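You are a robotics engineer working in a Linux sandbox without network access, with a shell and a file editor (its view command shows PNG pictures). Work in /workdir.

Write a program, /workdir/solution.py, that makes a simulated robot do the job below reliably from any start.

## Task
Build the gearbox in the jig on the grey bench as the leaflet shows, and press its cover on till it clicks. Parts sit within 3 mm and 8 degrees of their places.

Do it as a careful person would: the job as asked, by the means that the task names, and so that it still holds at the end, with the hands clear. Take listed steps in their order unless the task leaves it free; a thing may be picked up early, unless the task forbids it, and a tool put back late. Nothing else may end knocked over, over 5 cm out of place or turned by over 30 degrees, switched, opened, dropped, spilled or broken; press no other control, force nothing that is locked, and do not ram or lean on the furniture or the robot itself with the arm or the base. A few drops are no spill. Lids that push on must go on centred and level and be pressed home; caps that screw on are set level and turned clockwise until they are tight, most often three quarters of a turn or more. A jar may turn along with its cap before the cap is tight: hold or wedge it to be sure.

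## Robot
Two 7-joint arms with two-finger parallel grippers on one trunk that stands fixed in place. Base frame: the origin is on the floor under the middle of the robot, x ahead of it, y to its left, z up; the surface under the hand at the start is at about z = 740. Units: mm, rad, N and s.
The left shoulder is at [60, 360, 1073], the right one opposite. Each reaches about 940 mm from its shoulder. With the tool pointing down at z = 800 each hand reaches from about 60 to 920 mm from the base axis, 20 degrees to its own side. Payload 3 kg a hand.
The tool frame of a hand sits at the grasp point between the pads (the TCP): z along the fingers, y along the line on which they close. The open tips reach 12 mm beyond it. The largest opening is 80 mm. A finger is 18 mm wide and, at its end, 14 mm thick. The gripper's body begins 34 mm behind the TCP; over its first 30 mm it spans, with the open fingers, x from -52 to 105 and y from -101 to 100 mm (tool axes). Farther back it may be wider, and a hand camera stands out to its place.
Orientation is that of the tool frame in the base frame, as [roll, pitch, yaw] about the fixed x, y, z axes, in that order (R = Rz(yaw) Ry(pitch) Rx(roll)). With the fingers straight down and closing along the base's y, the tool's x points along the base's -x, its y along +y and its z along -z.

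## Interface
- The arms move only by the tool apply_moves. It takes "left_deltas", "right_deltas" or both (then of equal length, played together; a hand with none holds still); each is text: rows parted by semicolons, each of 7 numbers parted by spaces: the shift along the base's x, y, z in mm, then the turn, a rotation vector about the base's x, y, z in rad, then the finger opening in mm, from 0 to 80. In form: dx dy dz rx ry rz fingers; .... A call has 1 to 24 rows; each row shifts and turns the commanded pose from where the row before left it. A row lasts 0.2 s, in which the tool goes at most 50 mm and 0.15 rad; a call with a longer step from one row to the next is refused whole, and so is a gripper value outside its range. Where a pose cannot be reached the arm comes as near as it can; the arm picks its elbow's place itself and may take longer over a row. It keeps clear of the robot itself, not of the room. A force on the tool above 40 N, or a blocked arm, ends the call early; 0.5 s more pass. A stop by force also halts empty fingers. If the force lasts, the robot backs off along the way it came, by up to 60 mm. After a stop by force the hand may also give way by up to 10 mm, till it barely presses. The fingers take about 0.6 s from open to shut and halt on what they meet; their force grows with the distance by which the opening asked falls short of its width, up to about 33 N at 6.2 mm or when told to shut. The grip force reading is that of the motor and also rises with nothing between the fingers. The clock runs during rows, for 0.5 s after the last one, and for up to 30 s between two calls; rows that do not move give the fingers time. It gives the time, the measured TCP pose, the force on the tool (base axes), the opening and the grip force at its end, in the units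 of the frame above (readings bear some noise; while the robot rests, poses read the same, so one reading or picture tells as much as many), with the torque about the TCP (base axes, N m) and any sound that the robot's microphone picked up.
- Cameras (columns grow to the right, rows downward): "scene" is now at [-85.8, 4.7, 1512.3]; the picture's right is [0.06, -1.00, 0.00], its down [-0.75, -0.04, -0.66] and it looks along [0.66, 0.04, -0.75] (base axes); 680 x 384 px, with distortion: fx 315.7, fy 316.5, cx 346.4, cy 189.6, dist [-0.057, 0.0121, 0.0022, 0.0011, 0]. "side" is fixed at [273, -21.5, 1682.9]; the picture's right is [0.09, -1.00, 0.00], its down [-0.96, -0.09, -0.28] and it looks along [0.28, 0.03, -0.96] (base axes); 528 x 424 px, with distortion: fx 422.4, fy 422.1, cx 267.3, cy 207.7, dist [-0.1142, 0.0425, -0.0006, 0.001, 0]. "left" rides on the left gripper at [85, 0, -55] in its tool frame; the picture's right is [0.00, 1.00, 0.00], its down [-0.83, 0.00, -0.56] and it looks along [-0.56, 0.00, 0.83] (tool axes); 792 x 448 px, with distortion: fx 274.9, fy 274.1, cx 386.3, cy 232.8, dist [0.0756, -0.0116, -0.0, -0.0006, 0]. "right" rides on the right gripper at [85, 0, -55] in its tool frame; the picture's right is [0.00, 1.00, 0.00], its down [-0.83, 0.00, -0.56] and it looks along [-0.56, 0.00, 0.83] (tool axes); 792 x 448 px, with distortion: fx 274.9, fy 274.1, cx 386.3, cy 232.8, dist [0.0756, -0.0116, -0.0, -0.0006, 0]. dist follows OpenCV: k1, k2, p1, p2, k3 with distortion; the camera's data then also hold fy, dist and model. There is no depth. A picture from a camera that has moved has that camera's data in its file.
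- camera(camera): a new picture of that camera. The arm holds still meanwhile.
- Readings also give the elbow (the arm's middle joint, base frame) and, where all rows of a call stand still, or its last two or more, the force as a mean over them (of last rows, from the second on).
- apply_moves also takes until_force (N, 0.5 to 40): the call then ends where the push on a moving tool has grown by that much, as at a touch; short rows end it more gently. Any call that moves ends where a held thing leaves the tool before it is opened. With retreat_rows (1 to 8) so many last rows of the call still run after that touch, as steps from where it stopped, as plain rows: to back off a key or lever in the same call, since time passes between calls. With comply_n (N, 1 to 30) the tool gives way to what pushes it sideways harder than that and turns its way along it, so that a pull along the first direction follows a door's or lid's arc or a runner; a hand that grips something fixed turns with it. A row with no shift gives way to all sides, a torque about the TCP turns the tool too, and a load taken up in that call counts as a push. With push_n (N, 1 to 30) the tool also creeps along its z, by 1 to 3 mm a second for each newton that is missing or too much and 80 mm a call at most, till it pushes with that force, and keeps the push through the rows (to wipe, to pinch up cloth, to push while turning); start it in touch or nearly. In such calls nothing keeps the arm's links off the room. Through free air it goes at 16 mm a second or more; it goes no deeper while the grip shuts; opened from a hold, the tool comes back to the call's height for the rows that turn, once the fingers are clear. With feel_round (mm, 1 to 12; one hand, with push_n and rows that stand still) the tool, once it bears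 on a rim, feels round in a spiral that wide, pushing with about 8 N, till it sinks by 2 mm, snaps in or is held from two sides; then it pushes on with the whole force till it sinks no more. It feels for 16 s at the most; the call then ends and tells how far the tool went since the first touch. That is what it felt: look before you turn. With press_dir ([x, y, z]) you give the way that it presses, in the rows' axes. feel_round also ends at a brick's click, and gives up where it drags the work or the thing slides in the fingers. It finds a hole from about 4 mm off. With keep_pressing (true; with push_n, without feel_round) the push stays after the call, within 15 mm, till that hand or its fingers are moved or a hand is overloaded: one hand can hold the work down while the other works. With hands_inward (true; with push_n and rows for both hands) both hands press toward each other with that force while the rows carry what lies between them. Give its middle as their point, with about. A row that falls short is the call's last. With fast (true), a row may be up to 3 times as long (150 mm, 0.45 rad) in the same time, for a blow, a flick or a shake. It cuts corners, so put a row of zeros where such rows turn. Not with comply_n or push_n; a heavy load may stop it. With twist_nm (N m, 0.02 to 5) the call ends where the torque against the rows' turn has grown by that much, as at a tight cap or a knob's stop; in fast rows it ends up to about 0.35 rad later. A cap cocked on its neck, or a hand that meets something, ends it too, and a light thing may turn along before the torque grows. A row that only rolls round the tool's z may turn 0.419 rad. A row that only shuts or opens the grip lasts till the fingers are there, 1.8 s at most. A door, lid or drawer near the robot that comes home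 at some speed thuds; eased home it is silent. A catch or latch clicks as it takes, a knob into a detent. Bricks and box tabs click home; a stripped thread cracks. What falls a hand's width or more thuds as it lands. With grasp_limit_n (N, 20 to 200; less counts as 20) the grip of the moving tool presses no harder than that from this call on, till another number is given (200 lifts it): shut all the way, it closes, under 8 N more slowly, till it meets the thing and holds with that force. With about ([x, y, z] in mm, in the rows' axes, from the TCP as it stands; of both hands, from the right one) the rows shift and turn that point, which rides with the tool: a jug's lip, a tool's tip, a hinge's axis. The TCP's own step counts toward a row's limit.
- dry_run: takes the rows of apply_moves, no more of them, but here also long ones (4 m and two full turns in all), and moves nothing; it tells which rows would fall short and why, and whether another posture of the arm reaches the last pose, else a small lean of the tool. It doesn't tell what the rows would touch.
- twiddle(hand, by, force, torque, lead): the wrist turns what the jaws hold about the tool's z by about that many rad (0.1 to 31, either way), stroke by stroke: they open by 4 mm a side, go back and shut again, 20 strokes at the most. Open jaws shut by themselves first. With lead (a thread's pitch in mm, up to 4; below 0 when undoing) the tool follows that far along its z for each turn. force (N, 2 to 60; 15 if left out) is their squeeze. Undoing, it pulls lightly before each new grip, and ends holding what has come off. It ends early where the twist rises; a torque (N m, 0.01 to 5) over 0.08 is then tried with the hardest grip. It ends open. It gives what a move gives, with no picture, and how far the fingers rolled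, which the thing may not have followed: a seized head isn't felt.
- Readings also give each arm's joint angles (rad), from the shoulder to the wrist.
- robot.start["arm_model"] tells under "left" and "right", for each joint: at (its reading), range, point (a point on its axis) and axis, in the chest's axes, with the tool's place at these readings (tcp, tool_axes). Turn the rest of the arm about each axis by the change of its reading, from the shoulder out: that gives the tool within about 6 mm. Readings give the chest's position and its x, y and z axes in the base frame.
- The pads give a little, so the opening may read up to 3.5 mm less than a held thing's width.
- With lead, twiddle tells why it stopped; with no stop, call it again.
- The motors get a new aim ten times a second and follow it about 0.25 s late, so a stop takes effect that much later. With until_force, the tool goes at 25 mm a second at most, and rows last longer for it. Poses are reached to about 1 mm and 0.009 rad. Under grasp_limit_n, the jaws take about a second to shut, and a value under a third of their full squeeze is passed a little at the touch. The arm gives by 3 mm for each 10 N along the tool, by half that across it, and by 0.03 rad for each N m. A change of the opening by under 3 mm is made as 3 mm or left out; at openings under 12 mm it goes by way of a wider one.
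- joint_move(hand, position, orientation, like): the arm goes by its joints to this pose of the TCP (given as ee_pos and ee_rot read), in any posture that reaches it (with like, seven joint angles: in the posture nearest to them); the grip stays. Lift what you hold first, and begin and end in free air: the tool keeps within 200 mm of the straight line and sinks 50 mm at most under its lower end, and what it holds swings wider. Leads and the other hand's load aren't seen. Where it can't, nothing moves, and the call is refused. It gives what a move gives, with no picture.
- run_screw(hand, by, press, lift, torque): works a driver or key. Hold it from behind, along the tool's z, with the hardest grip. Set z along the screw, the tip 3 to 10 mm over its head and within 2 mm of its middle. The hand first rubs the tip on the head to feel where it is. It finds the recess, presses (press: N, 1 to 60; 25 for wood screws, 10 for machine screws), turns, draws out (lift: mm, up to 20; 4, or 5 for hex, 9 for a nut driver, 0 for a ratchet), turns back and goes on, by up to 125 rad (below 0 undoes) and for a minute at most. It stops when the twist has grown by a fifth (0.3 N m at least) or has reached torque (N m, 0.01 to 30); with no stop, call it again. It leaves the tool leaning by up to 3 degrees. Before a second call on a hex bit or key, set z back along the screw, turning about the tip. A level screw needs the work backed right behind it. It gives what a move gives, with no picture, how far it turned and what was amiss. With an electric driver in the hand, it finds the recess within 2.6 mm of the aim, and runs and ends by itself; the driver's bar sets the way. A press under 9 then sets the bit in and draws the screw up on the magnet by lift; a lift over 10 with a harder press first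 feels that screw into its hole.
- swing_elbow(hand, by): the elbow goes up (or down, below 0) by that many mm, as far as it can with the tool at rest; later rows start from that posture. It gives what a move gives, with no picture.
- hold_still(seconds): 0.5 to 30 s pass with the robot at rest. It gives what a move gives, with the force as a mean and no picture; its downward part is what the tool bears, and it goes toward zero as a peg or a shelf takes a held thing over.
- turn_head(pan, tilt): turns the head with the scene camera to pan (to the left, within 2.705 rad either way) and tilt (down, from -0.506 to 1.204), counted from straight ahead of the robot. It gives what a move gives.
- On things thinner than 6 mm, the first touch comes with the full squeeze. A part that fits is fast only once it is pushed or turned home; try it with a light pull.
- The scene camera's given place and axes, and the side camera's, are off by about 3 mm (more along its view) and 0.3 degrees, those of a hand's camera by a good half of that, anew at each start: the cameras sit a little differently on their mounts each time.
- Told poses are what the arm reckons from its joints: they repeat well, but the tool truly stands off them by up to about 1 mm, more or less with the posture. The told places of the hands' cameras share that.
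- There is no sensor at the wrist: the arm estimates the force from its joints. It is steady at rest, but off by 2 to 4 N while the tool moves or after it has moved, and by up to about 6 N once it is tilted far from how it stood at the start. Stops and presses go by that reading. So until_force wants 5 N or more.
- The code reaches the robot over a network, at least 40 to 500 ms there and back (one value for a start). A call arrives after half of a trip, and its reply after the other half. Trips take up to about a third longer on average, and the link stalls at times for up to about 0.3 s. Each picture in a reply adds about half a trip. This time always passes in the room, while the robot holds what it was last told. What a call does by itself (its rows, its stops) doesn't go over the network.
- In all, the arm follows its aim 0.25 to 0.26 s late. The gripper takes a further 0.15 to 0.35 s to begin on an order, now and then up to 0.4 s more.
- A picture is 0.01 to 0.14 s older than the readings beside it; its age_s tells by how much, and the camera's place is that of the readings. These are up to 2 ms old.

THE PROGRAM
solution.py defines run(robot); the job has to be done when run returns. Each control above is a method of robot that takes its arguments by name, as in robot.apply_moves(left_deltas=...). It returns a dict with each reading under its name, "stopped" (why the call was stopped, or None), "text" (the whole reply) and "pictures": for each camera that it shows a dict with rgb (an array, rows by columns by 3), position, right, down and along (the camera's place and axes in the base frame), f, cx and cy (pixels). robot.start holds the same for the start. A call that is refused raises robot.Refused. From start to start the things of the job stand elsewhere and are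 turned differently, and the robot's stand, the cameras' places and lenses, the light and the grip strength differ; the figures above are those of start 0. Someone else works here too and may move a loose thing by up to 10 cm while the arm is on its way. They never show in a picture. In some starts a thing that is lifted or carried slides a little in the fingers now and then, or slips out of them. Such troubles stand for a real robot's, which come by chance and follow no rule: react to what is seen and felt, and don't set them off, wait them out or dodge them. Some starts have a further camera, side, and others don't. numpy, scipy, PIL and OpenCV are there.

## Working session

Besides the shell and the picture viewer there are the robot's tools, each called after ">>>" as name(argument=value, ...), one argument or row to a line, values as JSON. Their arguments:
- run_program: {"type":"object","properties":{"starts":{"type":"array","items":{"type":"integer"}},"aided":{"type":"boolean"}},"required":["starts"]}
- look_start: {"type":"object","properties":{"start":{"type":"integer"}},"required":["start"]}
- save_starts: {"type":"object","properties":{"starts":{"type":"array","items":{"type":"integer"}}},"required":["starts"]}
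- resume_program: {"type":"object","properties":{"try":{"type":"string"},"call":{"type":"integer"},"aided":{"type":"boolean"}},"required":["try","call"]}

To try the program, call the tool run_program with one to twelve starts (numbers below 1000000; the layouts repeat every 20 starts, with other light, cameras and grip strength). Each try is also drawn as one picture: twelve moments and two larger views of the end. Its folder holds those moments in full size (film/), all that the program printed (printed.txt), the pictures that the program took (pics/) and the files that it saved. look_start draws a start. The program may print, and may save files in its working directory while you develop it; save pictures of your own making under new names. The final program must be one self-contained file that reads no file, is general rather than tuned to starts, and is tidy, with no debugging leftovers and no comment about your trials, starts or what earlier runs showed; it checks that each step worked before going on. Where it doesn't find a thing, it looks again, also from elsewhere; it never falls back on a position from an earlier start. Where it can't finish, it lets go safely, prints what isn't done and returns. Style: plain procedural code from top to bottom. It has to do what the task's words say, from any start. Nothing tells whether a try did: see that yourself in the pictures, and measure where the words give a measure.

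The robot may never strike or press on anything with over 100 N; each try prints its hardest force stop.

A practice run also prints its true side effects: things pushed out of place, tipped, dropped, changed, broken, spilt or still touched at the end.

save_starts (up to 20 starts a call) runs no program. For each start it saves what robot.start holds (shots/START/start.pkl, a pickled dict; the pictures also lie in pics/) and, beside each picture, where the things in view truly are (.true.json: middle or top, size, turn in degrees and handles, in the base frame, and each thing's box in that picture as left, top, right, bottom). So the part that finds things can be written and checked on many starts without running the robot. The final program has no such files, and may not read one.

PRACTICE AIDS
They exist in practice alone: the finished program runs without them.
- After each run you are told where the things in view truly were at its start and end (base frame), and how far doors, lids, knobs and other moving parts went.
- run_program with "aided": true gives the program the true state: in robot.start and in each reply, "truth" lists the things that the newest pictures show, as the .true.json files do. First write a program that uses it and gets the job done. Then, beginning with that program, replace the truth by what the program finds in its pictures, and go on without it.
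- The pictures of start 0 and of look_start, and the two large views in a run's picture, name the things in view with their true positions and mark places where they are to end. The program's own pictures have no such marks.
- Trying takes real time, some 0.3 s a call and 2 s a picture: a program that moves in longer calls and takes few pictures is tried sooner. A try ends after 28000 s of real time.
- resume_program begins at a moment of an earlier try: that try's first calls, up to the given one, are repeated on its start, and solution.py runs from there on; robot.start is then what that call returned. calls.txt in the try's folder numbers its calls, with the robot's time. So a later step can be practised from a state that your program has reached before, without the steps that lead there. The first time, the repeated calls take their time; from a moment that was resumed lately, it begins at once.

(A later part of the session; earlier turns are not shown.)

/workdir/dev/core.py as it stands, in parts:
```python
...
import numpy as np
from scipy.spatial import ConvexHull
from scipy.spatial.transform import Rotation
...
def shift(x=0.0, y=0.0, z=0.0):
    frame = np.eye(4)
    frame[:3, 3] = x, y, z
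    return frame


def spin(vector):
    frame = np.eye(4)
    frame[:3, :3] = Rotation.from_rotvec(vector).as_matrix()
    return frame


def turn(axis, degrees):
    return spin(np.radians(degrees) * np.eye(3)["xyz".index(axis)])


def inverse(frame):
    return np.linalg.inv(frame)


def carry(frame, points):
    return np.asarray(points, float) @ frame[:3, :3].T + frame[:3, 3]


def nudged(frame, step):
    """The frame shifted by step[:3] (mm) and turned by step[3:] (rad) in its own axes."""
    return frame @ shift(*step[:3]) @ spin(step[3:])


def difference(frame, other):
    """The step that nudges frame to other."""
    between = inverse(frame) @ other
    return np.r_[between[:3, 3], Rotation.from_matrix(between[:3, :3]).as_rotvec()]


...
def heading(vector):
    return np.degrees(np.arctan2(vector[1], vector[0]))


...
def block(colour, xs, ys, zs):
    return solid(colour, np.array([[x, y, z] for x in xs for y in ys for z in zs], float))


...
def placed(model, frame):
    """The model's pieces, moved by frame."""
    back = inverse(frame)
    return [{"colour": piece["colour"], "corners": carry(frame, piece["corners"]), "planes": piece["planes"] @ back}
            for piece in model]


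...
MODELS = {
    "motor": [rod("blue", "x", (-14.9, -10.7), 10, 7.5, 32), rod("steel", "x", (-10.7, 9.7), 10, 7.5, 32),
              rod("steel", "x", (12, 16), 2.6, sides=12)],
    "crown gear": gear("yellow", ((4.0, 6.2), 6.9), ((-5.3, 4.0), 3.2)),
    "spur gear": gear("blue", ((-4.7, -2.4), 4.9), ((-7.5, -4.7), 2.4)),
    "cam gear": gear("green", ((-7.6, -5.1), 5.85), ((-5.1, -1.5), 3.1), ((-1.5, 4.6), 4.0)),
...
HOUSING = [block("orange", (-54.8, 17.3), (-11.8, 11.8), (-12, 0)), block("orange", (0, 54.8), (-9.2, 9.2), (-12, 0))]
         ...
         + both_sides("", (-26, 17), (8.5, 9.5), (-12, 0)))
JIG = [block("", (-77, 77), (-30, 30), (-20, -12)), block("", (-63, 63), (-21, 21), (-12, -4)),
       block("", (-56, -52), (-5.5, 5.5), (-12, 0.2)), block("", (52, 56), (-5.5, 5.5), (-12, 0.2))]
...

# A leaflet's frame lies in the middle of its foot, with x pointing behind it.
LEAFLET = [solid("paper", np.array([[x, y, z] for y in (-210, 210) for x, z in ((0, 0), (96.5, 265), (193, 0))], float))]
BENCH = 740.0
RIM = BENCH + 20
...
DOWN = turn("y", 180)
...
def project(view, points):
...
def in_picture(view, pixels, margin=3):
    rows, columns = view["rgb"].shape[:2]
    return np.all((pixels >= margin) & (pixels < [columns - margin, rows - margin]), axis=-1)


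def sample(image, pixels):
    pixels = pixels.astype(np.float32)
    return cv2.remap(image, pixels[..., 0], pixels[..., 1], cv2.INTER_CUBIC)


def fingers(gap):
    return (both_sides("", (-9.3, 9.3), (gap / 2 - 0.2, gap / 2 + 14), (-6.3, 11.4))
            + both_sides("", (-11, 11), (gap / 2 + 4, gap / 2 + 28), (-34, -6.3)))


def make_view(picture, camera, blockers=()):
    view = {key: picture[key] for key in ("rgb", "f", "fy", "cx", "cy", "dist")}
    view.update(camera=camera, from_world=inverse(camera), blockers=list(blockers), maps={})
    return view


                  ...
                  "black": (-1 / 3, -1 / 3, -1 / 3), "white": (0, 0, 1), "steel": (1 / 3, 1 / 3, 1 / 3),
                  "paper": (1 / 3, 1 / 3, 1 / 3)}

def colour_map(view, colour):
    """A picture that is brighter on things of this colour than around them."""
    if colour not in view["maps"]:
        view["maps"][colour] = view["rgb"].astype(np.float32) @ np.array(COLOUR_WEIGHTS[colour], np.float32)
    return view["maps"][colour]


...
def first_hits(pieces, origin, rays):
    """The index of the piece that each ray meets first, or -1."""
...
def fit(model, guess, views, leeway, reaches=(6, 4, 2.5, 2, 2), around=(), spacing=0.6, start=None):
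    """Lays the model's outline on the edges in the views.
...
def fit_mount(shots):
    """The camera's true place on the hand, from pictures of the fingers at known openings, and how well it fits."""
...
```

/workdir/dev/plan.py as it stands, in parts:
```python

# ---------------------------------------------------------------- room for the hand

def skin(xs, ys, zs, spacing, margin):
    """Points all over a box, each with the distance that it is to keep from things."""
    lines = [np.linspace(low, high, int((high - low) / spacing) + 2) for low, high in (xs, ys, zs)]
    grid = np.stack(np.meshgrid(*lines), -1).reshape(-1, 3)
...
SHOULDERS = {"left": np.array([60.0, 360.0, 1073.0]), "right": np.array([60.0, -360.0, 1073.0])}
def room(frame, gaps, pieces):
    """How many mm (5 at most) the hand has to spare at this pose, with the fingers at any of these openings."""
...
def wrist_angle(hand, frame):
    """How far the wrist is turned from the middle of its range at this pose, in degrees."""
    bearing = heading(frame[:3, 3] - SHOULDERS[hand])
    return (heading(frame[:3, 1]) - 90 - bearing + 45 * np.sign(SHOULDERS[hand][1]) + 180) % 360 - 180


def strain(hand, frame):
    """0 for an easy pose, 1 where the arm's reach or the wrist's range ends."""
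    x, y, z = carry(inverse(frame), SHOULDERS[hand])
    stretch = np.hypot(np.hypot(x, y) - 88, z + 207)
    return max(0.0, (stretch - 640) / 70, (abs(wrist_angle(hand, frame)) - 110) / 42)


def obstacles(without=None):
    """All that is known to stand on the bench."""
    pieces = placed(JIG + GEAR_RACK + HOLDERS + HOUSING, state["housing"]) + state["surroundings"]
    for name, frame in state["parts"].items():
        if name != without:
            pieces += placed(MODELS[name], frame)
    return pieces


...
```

```bash
cd /workdir && python3 - <<'E'
s=open('dev/core.py').read()
s=s.replace('from scipy.spatial import ConvexHull','from scipy import ndimage\nfrom scipy.spatial import ConvexHull')
a=s.index('JIG = [block("", (-77'); b=s.index("# A leaflet's frame")
s=s[:a]+'''JIG = [block("tan", (-77, 77), (-30, 30), (-20, -12)), block("tan", (-63, 63), (-21, 21), (-12, -4)),
       block("", (-56, -52), (-5.5, 5.5), (-12, 0.2)), block("", (52, 56), (-5.5, 5.5), (-12, 0.2))]
GEAR_RACK = [block("black", (-245, -105), (-60, -20), (-20, -17))] + [
    block("black", (x - 4, x + 4), (y - 0.6, y + 0.6), (-17, 2.1)) for x in (-217, -175, -133) for y in (-49, -31)]
HOLDERS = [block("tan", *sides) for sides in (
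    ((110, 220), (-60, -20), (-20, -17)), ((128, 152), (-43, -37), (-17, -6.7)), ((178, 189), (-45, -35), (-17, 0)),
    ((195, 201), (-44, -36), (-17, 0)), ((115, 215), (53, 67), (-20, -17)), ((121, 129), (43, 77), (-20, -10)),
    ((201, 209), (43, 77), (-20, -10)))]
KIT = JIG + GEAR_RACK + HOLDERS

'''+s[b:]
s=s.replace('''"paper": (1 / 3, 1 / 3, 1 / 3)}''','''"paper": (1 / 3, 1 / 3, 1 / 3), "tan": (0.5, 0.5, -1)}''')
open('dev/core.py','w').write(s)
E
cat > dev/find.py <<'E'


# ---------------------------------------------------------------- finding things

# Lowest and highest brightness, red over green and blue over green, all counted against the grey of the bench.
COLOUR_RANGES = {"blue": ((0.2, 0, 1.3), (2, 0.9, 99)), "green": ((0.2, 0, 0), (2, 0.72, 0.85)),
                 "yellow": ((0.3, 1.1, 0), (2, 1.55, 0.5)), "orange": ((0.3, 1.7, 0), (2, 99, 0.8)),
                 "white": ((1.25, 0.9, 0.9), (9, 1.1, 1.1)), "black": ((0, 0.8, 0.8), (0.52, 1.2, 1.25))}

# The ways in which each part may lie, as turns about its x and y.
POSTURES = {"motor": [(0, 0)], "crown gear": [(20.5, 0), (0, 0), (-58, 0)], "spur gear": [(0, 0), (-18.5, 0), (38, 0)],
            "cam gear": [(0, 0), (-11, 0), (65, 0)], "plunger": [(0, 0), (90, 0), (-90, 0), (180, 0)],
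            "lever": [(0, 25), (0, 0), (0, 50), (90, 0), (-90, 0), (180, -15)], "cover": [(0, 0), (30, 0), (-30, 0)]}


def colour_marks(view, colour, known):
    """2 on pixels of this colour, 0 on those that the fingers or known things of this colour cover, else 1."""
    light = view["rgb"] / np.median(view["rgb"], axis=(0, 1)) + 1e-3
    traits = np.dstack([light.mean(axis=2), light[..., 0] / light[..., 1], light[..., 2] / light[..., 1]])
    marks = 1 + cv2.inRange(traits, *COLOUR_RANGES[colour]) // 255
    for piece in view["blockers"] + [piece for piece in known if piece["colour"] == colour]:
        ring = cv2.convexHull(project(view, piece["corners"]).round().astype(np.int32))
        cv2.fillConvexPoly(marks, ring, 0)
        cv2.polylines(marks, [ring], True, 0, 5)
    return marks


def blobs(colour, views, middle, reach, step, known):
    """Clouds of points just above the bench that have this colour in most views that show them."""
    lines = [np.arange(-half, half, step) + centre for centre, half in zip(middle, reach)]
    grid = np.stack(np.meshgrid(*lines, np.arange(BENCH + 2, RIM + 6, 3), indexing="ij"), -1).astype(np.float32)
    flat = grid.reshape(len(grid), -1, 3)
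    seen, votes = np.zeros((2, *flat.shape[:2]), np.uint8)
    for view in views:
        marks = cv2.dilate(colour_marks(view, colour, known), np.ones((3, 3), np.uint8))
        found = cv2.remap(marks, project(view, flat).astype(np.float32), None, cv2.INTER_NEAREST)
        seen += found > 0
        votes += found > 1
    labels, _ = ndimage.label(((votes >= 2) & (votes >= 0.7 * seen)).reshape(grid.shape[:3]), np.ones((3, 3, 3)))
    return [grid[box][labels[box] == index + 1].astype(float) for index, box in enumerate(ndimage.find_objects(labels))]


def best_views(views, point, count):
    """The nearest views that show the point."""
    eyes = [view["camera"][:3, 3] for view in views]
    showing = [(np.linalg.norm(point - eye), index) for index, (view, eye) in enumerate(zip(views, eyes))
               if in_picture(view, project(view, point), 15) and first_hits(view["blockers"], eye, [point - eye])[0] < 0]
    return [views[index] for _, index in sorted(showing)[:count]]


def find_leaflets(head_view, views):
    """The frames of the two leaflets: where a bright sheet of their size best stands out from the bench."""
    rim = [(0, y, 0) for y in np.linspace(-195, 195, 14)] + [(z * 0.364, y, z) for y in (-210, 210) for z in (25, 50, 75)]
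    inward = np.array([(2, 0, 5.5)] * 14 + [(0, 6, 0)] * 3 + [(0, -6, 0)] * 3)
    feet = np.stack(np.meshgrid(np.arange(600, 1050, 5), np.arange(-950, 700, 8), [BENCH]), -1).reshape(-1, 1, 3)
    yaws, scores = np.arange(-24, 25, 2), []
    for yaw in yaws:
        inner, outer = (sample(colour_map(head_view, "paper"), project(head_view, feet + carry(turn("z", yaw), rim + step)))
                        for step in (inward, -inward))
        scores.append(np.clip(inner - outer, -10, 25).mean(axis=1) * (outer.min(axis=1) > 0))
    scores, frames = np.array(scores), []
    for _ in range(2):
        which, where = np.unravel_index(np.argmax(scores), scores.shape)
        guess = shift(*feet[where, 0]) @ turn("z", yaws[which])
        if scores.max() > 10:
            frames.append(fit(LEAFLET, guess, [head_view] + views, (10, 10, 0.1, 0.1, 0.1, 3), (5, 3, 2), spacing=8)[0])
        scores[:, np.abs(feet[:, 0, 1] - guess[1, 3]) < 400] = 0
    return frames


def find_kit(views):
    """The frame of the jig with its holders, and how well it fits."""
    results = [(None, 0.0)]
    for cloud in blobs("orange", views, (620, 0), (250, 450), 3, []):
        middle = cloud.mean(axis=0)
        along = np.linalg.eigh(np.cov((cloud[:, :2] - middle[:2]).T, bias=True))[1][:, -1]
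        lengths = (cloud[:, :2] - middle[:2]) @ along
        if 90 < np.ptp(lengths) < 150:
            for way in (along, -along):
                guess = shift(*middle[:2] + along * (lengths.min() + lengths.max()) / 2, RIM) @ turn("z", heading(way))
                results.append(fit(KIT + HOUSING, guess, views, (9, 9, 0.1, 0.1, 0.1, 5), (10, 8, 5, 3, 2), spacing=5))
    return max(results, key=lambda result: result[1])


def pose_in(name, cloud, views, around):
    """The part's pose that best explains a cloud of its colour, and how well it does."""
    model = MODELS[name]
    corners = np.vstack([piece["corners"] for piece in model if piece["colour"] == model[0]["colour"]])
    centre, middle = (corners.min(axis=0) + corners.max(axis=0)) / 2, (cloud.min(axis=0) + cloud.max(axis=0)) / 2
    views = best_views(views, middle, 3)
    if len(views) < 2:
        return None, 0.0
    size = np.ptp(corners, axis=0).max()
    wide = 4 * views[0]["f"] / np.linalg.norm(middle - views[0]["camera"][:3, 3])
    rough = []
    for roll, pitch in POSTURES[name]:
        for yaw in range(0, 360, 30):
            guess = shift(*middle) @ turn("z", yaw) @ turn("y", pitch) @ turn("x", roll) @ shift(*-centre)
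            rough.append(fit(model, guess, views, (5, 5, 5, 8, 8, 20), (wide, wide, wide / 2, 3), around, size / 12))
    rough.sort(key=lambda result: -result[1])
    return max((fit(model, frame, views, (3, 3, 3, 10, 10, 10), (4, 3, 2, 2), around) for frame, _ in rough[:5]),
               key=lambda result: result[1])
E
cat > dev/motion.py <<'E'


# ---------------------------------------------------------------- moving

def tool(hand):
    frame = shift(*state["readings"][hand + "_ee_pos"])
    frame[:3, :3] = Rotation.from_euler("xyz", state["readings"][hand + "_ee_rot"]).as_matrix()
    return frame


def opening(hand):
    return state["readings"][hand + "_finger_gap"]


def upright(x, y, z, yaw=0.0):
    return shift(x, y, z) @ turn("z", yaw) @ DOWN


def steps(start, end, pace):
    """The straight way from start to end in equal steps: their count, and the shift and turn of each."""
    travel = end[:3, 3] - start[:3, 3]
    twist = Rotation.from_matrix(end[:3, :3] @ start[:3, :3].T).as_rotvec()
    count = int(max(1, np.ceil(np.linalg.norm(travel) / pace), np.ceil(np.linalg.norm(twist) / 0.14)))
    return count, travel / count, twist / count


def play(hand, rows, **options):
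    for first in range(0, len(rows), 24):
        text = "; ".join(" ".join("%.5f" % value for value in row) for row in rows[first:first + 24])
        state["readings"] = state["robot"].apply_moves(**{hand + "_deltas": text}, **options)
        if state["readings"]["stopped"]:
            return False
    return True


def go(hand, *frames, pace=40.0, **options):
    """Moves through the frames in straight lines. Returns whether the hand got there unhindered."""
    rows, start, gap = [], state["aim"][hand], state["gap"][hand]
    if np.any(np.abs(difference(start, tool(hand))) > [1.5] * 3 + [0.015] * 3):
        start = tool(hand)
    for frame in frames:
        count, travel, twist = steps(start, frame, pace)
        rows += [[*travel, *twist, gap]] * count + [[0] * 6 + [gap]]
        start = frame
    arrived = play(hand, rows, **options) and np.all(np.abs(difference(start, tool(hand))) < [4] * 3 + [0.04] * 3)
    state["aim"][hand] = start if arrived else tool(hand)
    return arrived


def grip(hand, gap):
    state["gap"][hand] = gap
    play(hand, [[0] * 6 + [gap]] * 2)
    return opening(hand)


def settle(hand, held, goal, within):
    """Brings held (a frame in the tool's axes) to goal, to within so many mm along the goal's axes.

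    The joints move in small steps, so slightly different aims are tried till one lands well.
    """
    bias = np.zeros(6)
    for attempt in range(40):
        dither = state["random"].uniform(-1, 1, 6) * [0.2, 0.2, 0.2, 0.005, 0.005, 0.005] * (attempt > 0)
        if not go(hand, nudged(goal, bias + dither) @ inverse(held), pace=8):
            return False
        error = difference(goal, tool(hand) @ held)
        if np.all(np.abs(error[:3]) <= np.array(within) * (1 + attempt / 25)):
            return True
        bias = np.clip(bias - error / (attempt + 3), *np.outer([-1, 1], [1.5] * 3 + [0.015] * 3))
    return False


def swing(hand, start, end):
    """Frames on the way from start to end, such that the wrist turns within its range."""
    first, last = wrist_angle(hand, start), wrist_angle(hand, end)
    frames = []
    for share in (1 / 3, 2 / 3):
        frame = shift(*(start[:3, 3] + share * (end[:3, 3] - start[:3, 3]))) @ DOWN
        frames.append(frame @ turn("z", wrist_angle(hand, frame) - first - share * (last - first)))
    return (frames if abs(last - first) > 120 else []) + [end]


def way_room(hand, frames, pieces):
    """The least room that the hand has on its way through the frames."""
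    least, start = 5.0, tool(hand)
    for frame in frames:
        count, travel, twist = steps(start, frame, 20)
        for k in range(1, count + 1):
            between = spin(k * twist) @ start
            between[:3, 3] = start[:3, 3] + k * travel
            least = min(least, room(between, [state["gap"][hand]], pieces))
        start = frame
    return least


def travel(hand, goal, without=None):
    """Goes to goal over the things on the bench, drawing back from tall ones where it has to."""
    start, pieces, ways = tool(hand), obstacles(without), []
    for back, height in ((0, 800), (0, 830), (50, 830), (100, 850), (170, 880)):
        up, over = (shift(z=max(0.0, height - frame[2, 3])) @ frame for frame in (start, goal))
        frames = [up, shift(-back) @ up] + swing(hand, shift(-back) @ up, shift(-back) @ over) + [over, goal]
        frames = [frame for frame, last in zip(frames, [start] + frames) if np.abs(frame - last).max() > 1e-6]
        ways.append((way_room(hand, frames, pieces), frames))
        if ways[-1][0] >= min(5.0, room(goal, [state["gap"][hand]], pieces)) - 0.5:
            break
    least, frames = max(ways, key=lambda way: way[0])
    return least > -2 and go(hand, *frames)


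def park(hand):
    return travel(hand, upright(400, 500 * np.sign(SHOULDERS[hand][1]), 1000))


# ---------------------------------------------------------------- looking

def take_picture(camera):
    return state["robot"].camera(camera=camera)["pictures"][camera]


def look(hand):
    return make_view(take_picture(hand), tool(hand) @ state["mount"][hand], placed(fingers(opening(hand)), tool(hand)))


def look_from_head(pan, tilt):
    state["readings"] = state["robot"].turn_head(pan=pan, tilt=tilt)
    picture = take_picture("scene")
    camera = shift(*picture["position"])
    camera[:3, :3] = np.transpose([picture["right"], picture["down"], picture["along"]])
    return make_view(picture, camera)


def calibrate(hand):
    shots = []
    for gap in (25, 80):
        grip(hand, gap)
        shots.append((take_picture(hand), opening(hand)))
    state["mount"][hand], share = fit_mount(shots)
    return share


def survey(x, offset):
    """Pictures of the whole work area from both hands."""
    views = []
    for hand, side in (("left", 1), ("right", -1)):
        grip(hand, 80)
        for y in (400, 280, 160, 40):
            if travel(hand, shift(x, side * (y + offset), 890) @ turn("y", 15) @ DOWN):
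                views.append(look(hand))
        park(hand)
    return views


def viewpoints(hand, spot, yaw, spread=40):
    """Three poses from which the hand sees the spot closely, turned as nearly to yaw as there is room for."""
    pieces = obstacles()
    choices = sorted((abs(twist) / 30 + back / 20 + rise / 15, twist, back, rise)
                     for twist in range(-150, 181, 30) for back in (0, 25, 50) for rise in (0, 25))
    for _, twist, back, rise in choices:
        frames = [shift(*spot[:2], max(spot[2], BENCH + 12) + 35 + rise) @ turn("z", yaw + twist)
                  @ shift(x - back, y) @ DOWN for x, y in ((0, -spread), (0, spread), (15, 0))]
        if all(strain(hand, frame) < 1 and room(frame, [80], pieces) > 3 for frame in frames):
            return frames
    return []


def look_round(hand, spot, yaw, spread=40):
    grip(hand, 80)
    return [look(hand) for frame in viewpoints(hand, spot, yaw, spread) if travel(hand, frame)]


def begin(robot):
    state.clear()
    state.update(robot=robot, readings=robot.start, gap={"left": 80.0, "right": 80.0}, mount={}, parts={},
                 surroundings=[], random=np.random.default_rng(0))
    state["aim"] = {hand: tool(hand) for hand in SHOULDERS}
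E
python3 - <<'E'
s=open('/workdir/dev/plan.py').read()
s=s.replace('''    pieces = placed(JIG + GEAR_RACK + HOLDERS + HOUSING, state["housing"]) + state["surroundings"]
''','''    pieces = list(state["surroundings"])
    if "housing" in state:
        pieces += placed(HOUSING, state["housing"])
''')
s=s.replace('''# ---------------------------------------------------------------- room for the hand
''','''# ---------------------------------------------------------------- room for the hand

state = {}

''')
open('/workdir/dev/plan.py','w').write(s)
E
cat > dev/e6.py <<'E'

import pickle, time
np.set_printoptions(precision=2, suppress=True, linewidth=170)
T = {}
def take_picture(camera):
    r = state["robot"].camera(camera=camera)
    for t in r.get('truth', []): T[t['name']] = t
    return r["pictures"][camera]
NAMES={'motor':'pinion motor','crown gear':'yellow crown gear','spur gear':'blue spur gear','cam gear':'green cam gear','plunger':'white plunger','lever':'black lever','cover':'labelled cover','housing':'open housing'}
def run(robot):
    begin(robot)
    for h, s in (('left', 1), ('right', -1)): go(h, upright(400, s * 420, 1000))
    for h, s in (('left', 1), ('right', -1)):
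        go(h, upright(400, s * 420, 850)); calibrate(h); park(h)
    S = look_from_head(-0.15, 0.8)
    V = survey(560, 0)
    t = T['gearbox leaflet']; L = shift(*t['centre'][:2], 740) @ turn('z', t['yaw'] + 90) @ shift(-99)
    H = shift(*T['open housing']['centre'][:2], 760) @ turn('z', -90)
    state['housing'] = H; state['surroundings'] = placed(LEAFLET, L) + placed(KIT + [block('', (315, 900), (-120, 135), (-20, 16))], H)
    C = {}
    for h in ('left', 'right'):
        for n in MODELS:
            t = T[NAMES[n]]; p = np.array(t['centre'])
            if (p[1] > 0) == (h == 'left'):
                yaw = min((t['yaw'], t['yaw'] + 180), key=lambda y: abs(wrist_angle(h, upright(*p, y))))
                C[n] = look_round(h, p, yaw)
                if len(C[n]) < 3: print(n, 'views', len(C[n]), state['readings']['stopped'])
        park(h)
    pickle.dump((V, T, S, C), open('survey.pkl', 'wb'))
E
cat dev/core.py dev/find.py dev/plan.py dev/motion.py dev/e6.py > solution.py; python3 -c "import solution"
```

```text
(no output)
```

>>> run_program(
  starts=[0,1,2,3,4,5,6,7,8,9],
  aided=true,
)

```text
start 0: the program ran to its end; ended at 123 s after 87 calls; force stops 0; side effects: none; picture: runs/018_start0/film.png
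truly, at the start (base frame, mm): pinion motor middle [470.0, 147.0, 748.0], turned 16.0 degrees; yellow crown gear middle [730.0, 86.0, 745.0], turned -7.0 degrees; blue spur gear middle [575.0, 197.0, 760.0], turned -90.0 degrees; green cam gear middle [575.0, 113.0, 760.0], turned -90.0 degrees; white plunger middle [575.0, -160.0, 757.0], turned 90.0 degrees; black lever middle [560.0, -256.0, 747.0], turned 8.0 degrees; labelled cover middle [715.0, -112.0, 744.0], turned -69.0 degrees; open housing middle [615.0, -20.0, 754.0], turned -90.0 degrees; orange fish middle [730.0, -360.0, 759.0], turned -140.0 degrees; pond disc middle [600.0, -405.0, 754.0], turned -90.0 degrees; orange fish middle [730.0, -404.0, 759.0], turned -90.0 degrees; gearbox leaflet middle [891.0, 45.0, 873.0], turned -83.0 degrees; orange fish middle [730.0, -448.0, 759.0], turned -40.0 degrees; purple fish middle [730.0, -492.0, 759.0], turned -115.0 degrees
truly, at the end (base frame, mm): pinion motor middle [470.0, 147.0, 748.0], turned 16.0 degrees; yellow crown gear middle [730.0, 86.0, 745.0], turned -7.0 degrees; blue spur gear middle [575.0, 197.0, 760.0], turned -90.0 degrees; green cam gear middle [575.0, 113.0, 760.0], turned -90.0 degrees; white plunger middle [575.0, -160.0, 757.0], turned 90.0 degrees; black lever middle [560.0, -256.0, 747.0], turned 8.0 degrees; labelled cover middle [715.0, -112.0, 744.0], turned -69.0 degrees; pond disc middle [600.0, -405.0, 754.0], turned -90.0 degrees; game tub middle [615.0, -619.0, 755.0], turned -90.0 degrees; purple fish middle [730.0, -492.0, 759.0], turned -115.0 degrees; game motor middle [566.0, -781.0, 748.0], turned -4.0 degrees; purple fish middle [730.0, -536.0, 759.0], turned -65.0 degrees; orange fish middle [730.0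, -448.0, 759.0], turned -40.0 degrees; purple fish middle [730.0, -580.0, 759.0], turned -15.0 degrees; orange fish middle [730.0, -404.0, 759.0], turned -90.0 degrees; orange fish middle [730.0, -360.0, 759.0], turned -140.0 degrees

start 1: the program ran to its end; ended at 135 s after 87 calls; force stops 0; side effects: none; picture: runs/018_start1/film.png
truly, at the start (base frame, mm): pinion motor middle [695.0, 93.0, 748.0], turned -93.0 degrees; yellow crown gear middle [758.0, 156.0, 745.0], turned -52.0 degrees; blue spur gear middle [625.0, 197.0, 760.0], turned -90.0 degrees; green cam gear middle [625.0, 113.0, 760.0], turned -90.0 degrees; white plunger middle [625.0, -160.0, 757.0], turned 90.0 degrees; black lever middle [648.0, -272.0, 747.0], turned 60.0 degrees; labelled cover middle [725.0, -185.0, 754.0], turned -90.0 degrees; pond disc middle [650.0, -405.0, 754.0], turned -90.0 degrees; open housing middle [665.0, -20.0, 754.0], turned -90.0 degrees; orange fish middle [780.0, -360.0, 759.0], turned -140.0 degrees; orange fish middle [780.0, -404.0, 759.0], turned -90.0 degrees; orange fish middle [780.0, -448.0, 759.0], turned -40.0 degrees; gearbox leaflet middle [903.0, -99.0, 873.0], turned -79.0 degrees
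truly, at the end (base frame, mm): pinion motor middle [695.0, 93.0, 748.0], turned -93.0 degrees; yellow crown gear middle [758.0, 156.0, 745.0], turned -52.0 degrees; green cam gear middle [625.0, 113.0, 760.0], turned -90.0 degrees; white plunger middle [625.0, -160.0, 757.0], turned 90.0 degrees; black lever middle [648.0, -272.0, 747.0], turned 60.0 degrees; labelled cover middle [725.0, -185.0, 754.0], turned -90.0 degrees; pond disc middle [650.0, -405.0, 754.0], turned -90.0 degrees; game tub middle [665.0, -620.0, 755.0], turned -90.0 degrees; game motor middle [616.0, -781.0, 748.0], turned -4.0 degrees; purple fish middle [780.0, -492.0, 759.0], turned -115.0 degrees; purple fish middle [780.0, -536.0, 759.0], turned -65.0 degrees

start 2: the program ran to its end; ended at 109 s after 87 calls; force stops 0; side effects: none; picture: runs/018_start2/film.png
truly, at the start (base frame, mm): pinion motor middle [585.0, 300.0, 748.0], turned 87.0 degrees; yellow crown gear middle [727.0, 32.0, 745.0], turned -119.0 degrees; blue spur gear middle [625.0, 247.0, 760.0], turned -90.0 degrees; green cam gear middle [625.0, 163.0, 760.0], turned -90.0 degrees; white plunger middle [625.0, -110.0, 757.0], turned 90.0 degrees; black lever middle [524.0, -110.0, 747.0], turned -74.0 degrees; labelled cover middle [682.0, -182.0, 744.0], turned -82.0 degrees; open housing middle [665.0, 30.0, 754.0], turned -90.0 degrees; pond disc middle [650.0, -355.0, 754.0], turned -90.0 degrees; orange fish middle [780.0, -310.0, 759.0], turned -140.0 degrees; orange fish middle [780.0, -354.0, 759.0], turned -90.0 degrees; gearbox leaflet middle [925.0, -49.0, 873.0], turned -101.0 degrees; orange fish middle [780.0, -398.0, 759.0], turned -40.0 degrees
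truly, at the end (base frame, mm): pinion motor middle [585.0, 300.0, 748.0], turned 87.0 degrees; yellow crown gear middle [727.0, 32.0, 745.0], turned -119.0 degrees; green cam gear middle [625.0, 163.0, 760.0], turned -90.0 degrees; white plunger middle [625.0, -110.0, 757.0], turned 90.0 degrees; black lever middle [524.0, -110.0, 747.0], turned -74.0 degrees; labelled cover middle [682.0, -182.0, 744.0], turned -82.0 degrees; game tub middle [665.0, -570.0, 755.0], turned -90.0 degrees; pond disc middle [650.0, -355.0, 754.0], turned -90.0 degrees; game motor middle [616.0, -731.0, 748.0], turned -4.0 degrees; purple fish middle [780.0, -486.0, 759.0], turned -65.0 degrees

start 3: the program ran to its end; ended at 110 s after 87 calls; force stops 0; side effects: none; picture: runs/018_start3/film.png
truly, at the start (base frame, mm): pinion motor middle [569.0, -112.0, 748.0], turned -70.0 degrees; yellow crown gear middle [655.0, -194.0, 745.0], turned 126.0 degrees; blue spur gear middle [675.0, 97.0, 760.0], turned -90.0 degrees; green cam gear middle [675.0, 13.0, 760.0], turned -90.0 degrees; white plunger middle [675.0, -260.0, 757.0], turned 90.0 degrees; black lever middle [700.0, -257.0, 748.0], turned -128.0 degrees; labelled cover middle [774.0, -324.0, 754.0], turned -92.0 degrees; open housing middle [715.0, -120.0, 754.0], turned -90.0 degrees; pond disc middle [700.0, -505.0, 754.0], turned -90.0 degrees
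truly, at the end (base frame, mm): pinion motor middle [569.0, -112.0, 748.0], turned -70.0 degrees; yellow crown gear middle [655.0, -194.0, 745.0], turned 126.0 degrees; blue spur gear middle [675.0, 97.0, 760.0], turned -90.0 degrees; green cam gear middle [675.0, 13.0, 760.0], turned -90.0 degrees; white plunger middle [675.0, -260.0, 757.0], turned 90.0 degrees; black lever middle [700.0, -257.0, 748.0], turned -128.0 degrees; labelled cover middle [774.0, -324.0, 754.0], turned -92.0 degrees; pond disc middle [700.0, -505.0, 754.0], turned -90.0 degrees

start 4: the program ran to its end; ended at 113 s after 88 calls; force stops 0; side effects: none; picture: runs/018_start4/film.png
truly, at the start (base frame, mm): pinion motor middle [583.0, 64.0, 748.0], turned 60.0 degrees; yellow crown gear middle [549.0, -114.0, 745.0], turned 71.0 degrees; blue spur gear middle [625.0, 247.0, 760.0], turned -90.0 degrees; green cam gear middle [625.0, 163.0, 760.0], turned -90.0 degrees; white plunger middle [625.0, -110.0, 757.0], turned 90.0 degrees; black lever middle [684.0, -160.0, 747.0], turned 144.0 degrees; labelled cover middle [745.0, -130.0, 750.0], turned -91.0 degrees; open housing middle [665.0, 30.0, 754.0], turned -90.0 degrees; pond disc middle [650.0, -355.0, 754.0], turned -90.0 degrees; gearbox leaflet middle [921.0, 17.0, 873.0], turned -102.0 degrees; orange fish middle [780.0, -310.0, 759.0], turned -140.0 degrees; orange fish middle [780.0, -354.0, 759.0], turned -90.0 degrees
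truly, at the end (base frame, mm): pinion motor middle [583.0, 64.0, 748.0], turned 60.0 degrees; yellow crown gear middle [549.0, -114.0, 745.0], turned 71.0 degrees; blue spur gear middle [625.0, 247.0, 760.0], turned -90.0 degrees; green cam gear middle [625.0, 163.0, 760.0], turned -90.0 degrees; white plunger middle [625.0, -110.0, 757.0], turned 90.0 degrees; black lever middle [684.0, -160.0, 747.0], turned 144.0 degrees; labelled cover middle [745.0, -130.0, 750.0], turned -91.0 degrees; game tub middle [665.0, -569.0, 755.0], turned -90.0 degrees; pond disc middle [650.0, -355.0, 754.0], turned -90.0 degrees; game motor middle [616.0, -731.0, 748.0], turned -4.0 degrees; purple fish middle [780.0, -486.0, 759.0], turned -65.0 degrees; purple fish middle [780.0, -530.0, 759.0], turned -15.0 degrees

start 5: the program ran to its end; ended at 110 s after 87 calls; force stops 0; side effects: none; picture: runs/018_start5/film.png
truly, at the start (base frame, mm): pinion motor middle [494.0, 156.0, 748.0], turned 74.0 degrees; yellow crown gear middle [521.0, -62.0, 745.0], turned -56.0 degrees; blue spur gear middle [575.0, 197.0, 760.0], turned -90.0 degrees; green cam gear middle [575.0, 113.0, 760.0], turned -90.0 degrees; white plunger middle [575.0, -160.0, 757.0], turned 90.0 degrees; black lever middle [575.0, 44.0, 746.0], turned -133.0 degrees; labelled cover middle [631.0, -185.0, 744.0], turned -94.0 degrees; gearbox leaflet middle [839.0, -17.0, 873.0], turned -94.0 degrees; orange fish middle [730.0, -360.0, 759.0], turned -140.0 degrees; open housing middle [615.0, -20.0, 754.0], turned -90.0 degrees; orange fish middle [730.0, -404.0, 759.0], turned -90.0 degrees; pond disc middle [600.0, -405.0, 754.0], turned -90.0 degrees; orange fish middle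 [730.0, -448.0, 759.0], turned -40.0 degrees; purple fish middle [730.0, -492.0, 759.0], turned -115.0 degrees; purple fish middle [730.0, -536.0, 759.0], turned -65.0 degrees
truly, at the end (base frame, mm): pinion motor middle [480.0, 227.0, 748.0], turned 81.0 degrees; yellow crown gear middle [521.0, -62.0, 745.0], turned -56.0 degrees; green cam gear middle [575.0, 113.0, 760.0], turned -90.0 degrees; white plunger middle [575.0, -160.0, 757.0], turned 90.0 degrees; black lever middle [575.0, 44.0, 746.0], turned -133.0 degrees; labelled cover middle [631.0, -185.0, 744.0], turned -94.0 degrees; pond disc middle [600.0, -405.0, 754.0], turned -90.0 degrees; game tub middle [615.0, -619.0, 755.0], turned -90.0 degrees; purple fish middle [730.0, -492.0, 759.0], turned -115.0 degrees; game motor middle [566.0, -781.0, 748.0], turned -4.0 degrees; purple fish middle [730.0, -536.0, 759.0], turned -65.0 degrees; orange fish middle [730.0, -448.0, 759.0], turned -40.0 degrees; purple fish middle [730.0, -580.0, 759.0], turned -15.0 degrees; orange fish middle [730.0, -404.0, 759.0], turned -90.0 degrees; orange fish middle [730.0, -360.0, 759.0], turned -140.0 degrees

start 6: the program ran to its end; ended at 118 s after 87 calls; force stops 0; side effects: none; picture: runs/018_start6/film.png
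truly, at the start (base frame, mm): pinion motor middle [504.0, 156.0, 748.0], turned 102.0 degrees; yellow crown gear middle [735.0, 118.0, 745.0], turned 48.0 degrees; blue spur gear middle [575.0, 197.0, 760.0], turned -90.0 degrees; green cam gear middle [575.0, 113.0, 760.0], turned -90.0 degrees; white plunger middle [575.0, -160.0, 757.0], turned 90.0 degrees; black lever middle [664.0, -25.0, 743.0], turned -146.0 degrees; labelled cover middle [739.0, -158.0, 744.0], turned -88.0 degrees; open housing middle [615.0, -20.0, 754.0], turned -90.0 degrees; pond disc middle [600.0, -405.0, 754.0], turned -90.0 degrees; orange fish middle [730.0, -360.0, 759.0], turned -140.0 degrees; orange fish middle [730.0, -404.0, 759.0], turned -90.0 degrees; gearbox leaflet middle [892.0, -61.0, 873.0], turned -88.0 degrees; orange fish middle [730.0, -448.0, 759.0], turned -40.0 degrees
truly, at the end (base frame, mm): pinion motor middle [504.0, 156.0, 748.0], turned 102.0 degrees; yellow crown gear middle [735.0, 118.0, 745.0], turned 48.0 degrees; green cam gear middle [575.0, 113.0, 760.0], turned -90.0 degrees; white plunger middle [575.0, -160.0, 757.0], turned 90.0 degrees; black lever middle [664.0, -25.0, 743.0], turned -146.0 degrees; labelled cover middle [778.0, -196.0, 744.0], turned -98.0 degrees; pond disc middle [600.0, -405.0, 754.0], turned -90.0 degrees; game tub middle [615.0, -619.0, 755.0], turned -90.0 degrees; game motor middle [566.0, -781.0, 748.0], turned -4.0 degrees; purple fish middle [730.0, -492.0, 759.0], turned -115.0 degrees; purple fish middle [730.0, -536.0, 759.0], turned -65.0 degrees; orange fish middle [730.0, -448.0, 759.0], turned -40.0 degrees; purple fish middle [730.0, -580.0, 759.0], turned -15.0 degrees; orange fish middle [730.0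, -404.0, 759.0], turned -90.0 degrees; orange fish middle [730.0, -360.0, 759.0], turned -140.0 degrees

start 7: the program ran to its end; ended at 132 s after 87 calls; force stops 0; side effects: none; picture: runs/018_start7/film.png
truly, at the start (base frame, mm): pinion motor middle [540.0, 194.0, 748.0], turned 160.0 degrees; yellow crown gear middle [727.0, 16.0, 745.0], turned 161.0 degrees; blue spur gear middle [575.0, 97.0, 760.0], turned -90.0 degrees; green cam gear middle [575.0, 13.0, 760.0], turned -90.0 degrees; white plunger middle [575.0, -260.0, 757.0], turned 90.0 degrees; black lever middle [682.0, -77.0, 747.0], turned -20.0 degrees; labelled cover middle [628.0, -328.0, 744.0], turned -96.0 degrees; open housing middle [615.0, -120.0, 754.0], turned -90.0 degrees; pond disc middle [600.0, -505.0, 754.0], turned -90.0 degrees
truly, at the end (base frame, mm): pinion motor middle [540.0, 194.0, 748.0], turned 160.0 degrees; yellow crown gear middle [727.0, 16.0, 745.0], turned 161.0 degrees; green cam gear middle [575.0, 13.0, 760.0], turned -90.0 degrees; white plunger middle [575.0, -260.0, 757.0], turned 90.0 degrees; black lever middle [682.0, -77.0, 747.0], turned -20.0 degrees; labelled cover middle [631.0, -274.0, 744.0], turned -96.0 degrees; pond disc middle [600.0, -505.0, 754.0], turned -90.0 degrees; game tub middle [615.0, -719.0, 755.0], turned -90.0 degrees; orange fish middle [730.0, -504.0, 759.0], turned -90.0 degrees; orange fish middle [730.0, -460.0, 759.0], turned -140.0 degrees; orange fish middle [730.0, -548.0, 759.0], turned -40.0 degrees; purple fish middle [730.0, -592.0, 759.0], turned -115.0 degrees; purple fish middle [730.0, -636.0, 759.0], turned -65.0 degrees; purple fish middle [730.0, -680.0, 759.0],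 turned -15.0 degrees

start 8: the program ran to its end; ended at 122 s after 87 calls; force stops 0; side effects: none; picture: runs/018_start8/film.png
truly, at the start (base frame, mm): pinion motor middle [679.0, -17.0, 748.0], turned -135.0 degrees; yellow crown gear middle [714.0, 106.0, 745.0], turned 157.0 degrees; blue spur gear middle [575.0, 197.0, 760.0], turned -90.0 degrees; green cam gear middle [575.0, 113.0, 760.0], turned -90.0 degrees; white plunger middle [575.0, -160.0, 757.0], turned 90.0 degrees; black lever middle [625.0, -214.0, 747.0], turned -122.0 degrees; labelled cover middle [736.0, -196.0, 744.0], turned -90.0 degrees; pond disc middle [600.0, -405.0, 754.0], turned -90.0 degrees; orange fish middle [730.0, -360.0, 759.0], turned -140.0 degrees; open housing middle [615.0, -20.0, 754.0], turned -90.0 degrees; orange fish middle [730.0, -404.0, 759.0], turned -90.0 degrees; orange fish middle [730.0, -448.0, 759.0], turned -40.0 degrees; purple fish middle [730.0, -492.0, 759.0], turned -115.0 degrees; gearbox leaflet middle [890.0, -53.0, 873.0], turned -89.0 degrees; purple fish middle [730.0, -536.0, 759.0], turned -65.0 degrees
truly, at the end (base frame, mm): pinion motor middle [679.0, -17.0, 748.0], turned -135.0 degrees; yellow crown gear middle [714.0, 106.0, 745.0], turned 157.0 degrees; green cam gear middle [575.0, 113.0, 760.0], turned -90.0 degrees; white plunger middle [575.0, -160.0, 757.0], turned 90.0 degrees; black lever middle [625.0, -214.0, 747.0], turned -122.0 degrees; labelled cover middle [736.0, -196.0, 744.0], turned -90.0 degrees; pond disc middle [600.0, -405.0, 754.0], turned -90.0 degrees; game tub middle [615.0, -619.0, 755.0], turned -90.0 degrees; purple fish middle [730.0, -492.0, 759.0], turned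 -115.0 degrees; game motor middle [566.0, -781.0, 748.0], turned -4.0 degrees; purple fish middle [730.0, -536.0, 759.0], turned -65.0 degrees; orange fish middle [730.0, -448.0, 759.0], turned -40.0 degrees; purple fish middle [730.0, -580.0, 759.0], turned -15.0 degrees; orange fish middle [730.0, -404.0, 759.0], turned -90.0 degrees; orange fish middle [730.0, -360.0, 759.0], turned -140.0 degrees

start 9: the program ran to its end; ended at 156 s after 88 calls; force stops 0; side effects: none; picture: runs/018_start9/film.png
truly, at the start (base frame, mm): pinion motor middle [442.0, 298.0, 748.0], turned -120.0 degrees; yellow crown gear middle [737.0, 90.0, 745.0], turned 13.0 degrees; blue spur gear middle [575.0, 247.0, 760.0], turned -90.0 degrees; green cam gear middle [575.0, 163.0, 760.0], turned -90.0 degrees; white plunger middle [575.0, -110.0, 757.0], turned 90.0 degrees; black lever middle [498.0, 99.0, 747.0], turned -109.0 degrees; labelled cover middle [720.0, -37.0, 744.0], turned -95.0 degrees; open housing middle [615.0, 30.0, 754.0], turned -90.0 degrees; gearbox leaflet middle [883.0, 18.0, 873.0], turned -97.0 degrees; orange fish middle [730.0, -310.0, 759.0], turned -140.0 degrees; orange fish middle [730.0, -354.0, 759.0], turned -90.0 degrees; pond disc middle [600.0, -355.0, 754.0], turned -90.0 degrees; orange fish middle [730.0, -398.0, 759.0], turned -40.0 degrees
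truly, at the end (base frame, mm): pinion motor middle [442.0, 298.0, 748.0], turned -120.0 degrees; yellow crown gear middle [737.0, 90.0, 745.0], turned 13.0 degrees; green cam gear middle [575.0, 163.0, 760.0], turned -90.0 degrees; white plunger middle [575.0, -110.0, 757.0], turned 90.0 degrees; black lever middle [498.0, 99.0, 747.0], turned -109.0 degrees; labelled cover middle [720.0, -37.0, 744.0], turned -95.0 degrees; game tub middle [615.0, -569.0, 755.0], turned -90.0 degrees; pond disc middle [600.0, -355.0, 754.0], turned -90.0 degrees; game motor middle [566.0, -731.0, 748.0], turned -4.0 degrees; purple fish middle [730.0, -486.0, 759.0], turned -65.0 degrees; purple fish middle [730.0, -530.0, 759.0], turned -15.0 degrees; purple fish middle [730.0, -442.0, 759.0], turned -115.0 degrees; orange fish middle [730.0, -398.0, 759.0], turned -40.0 degrees; orange fish middle [730.0, -354.0, 759.0], turned -90.0 degrees
```

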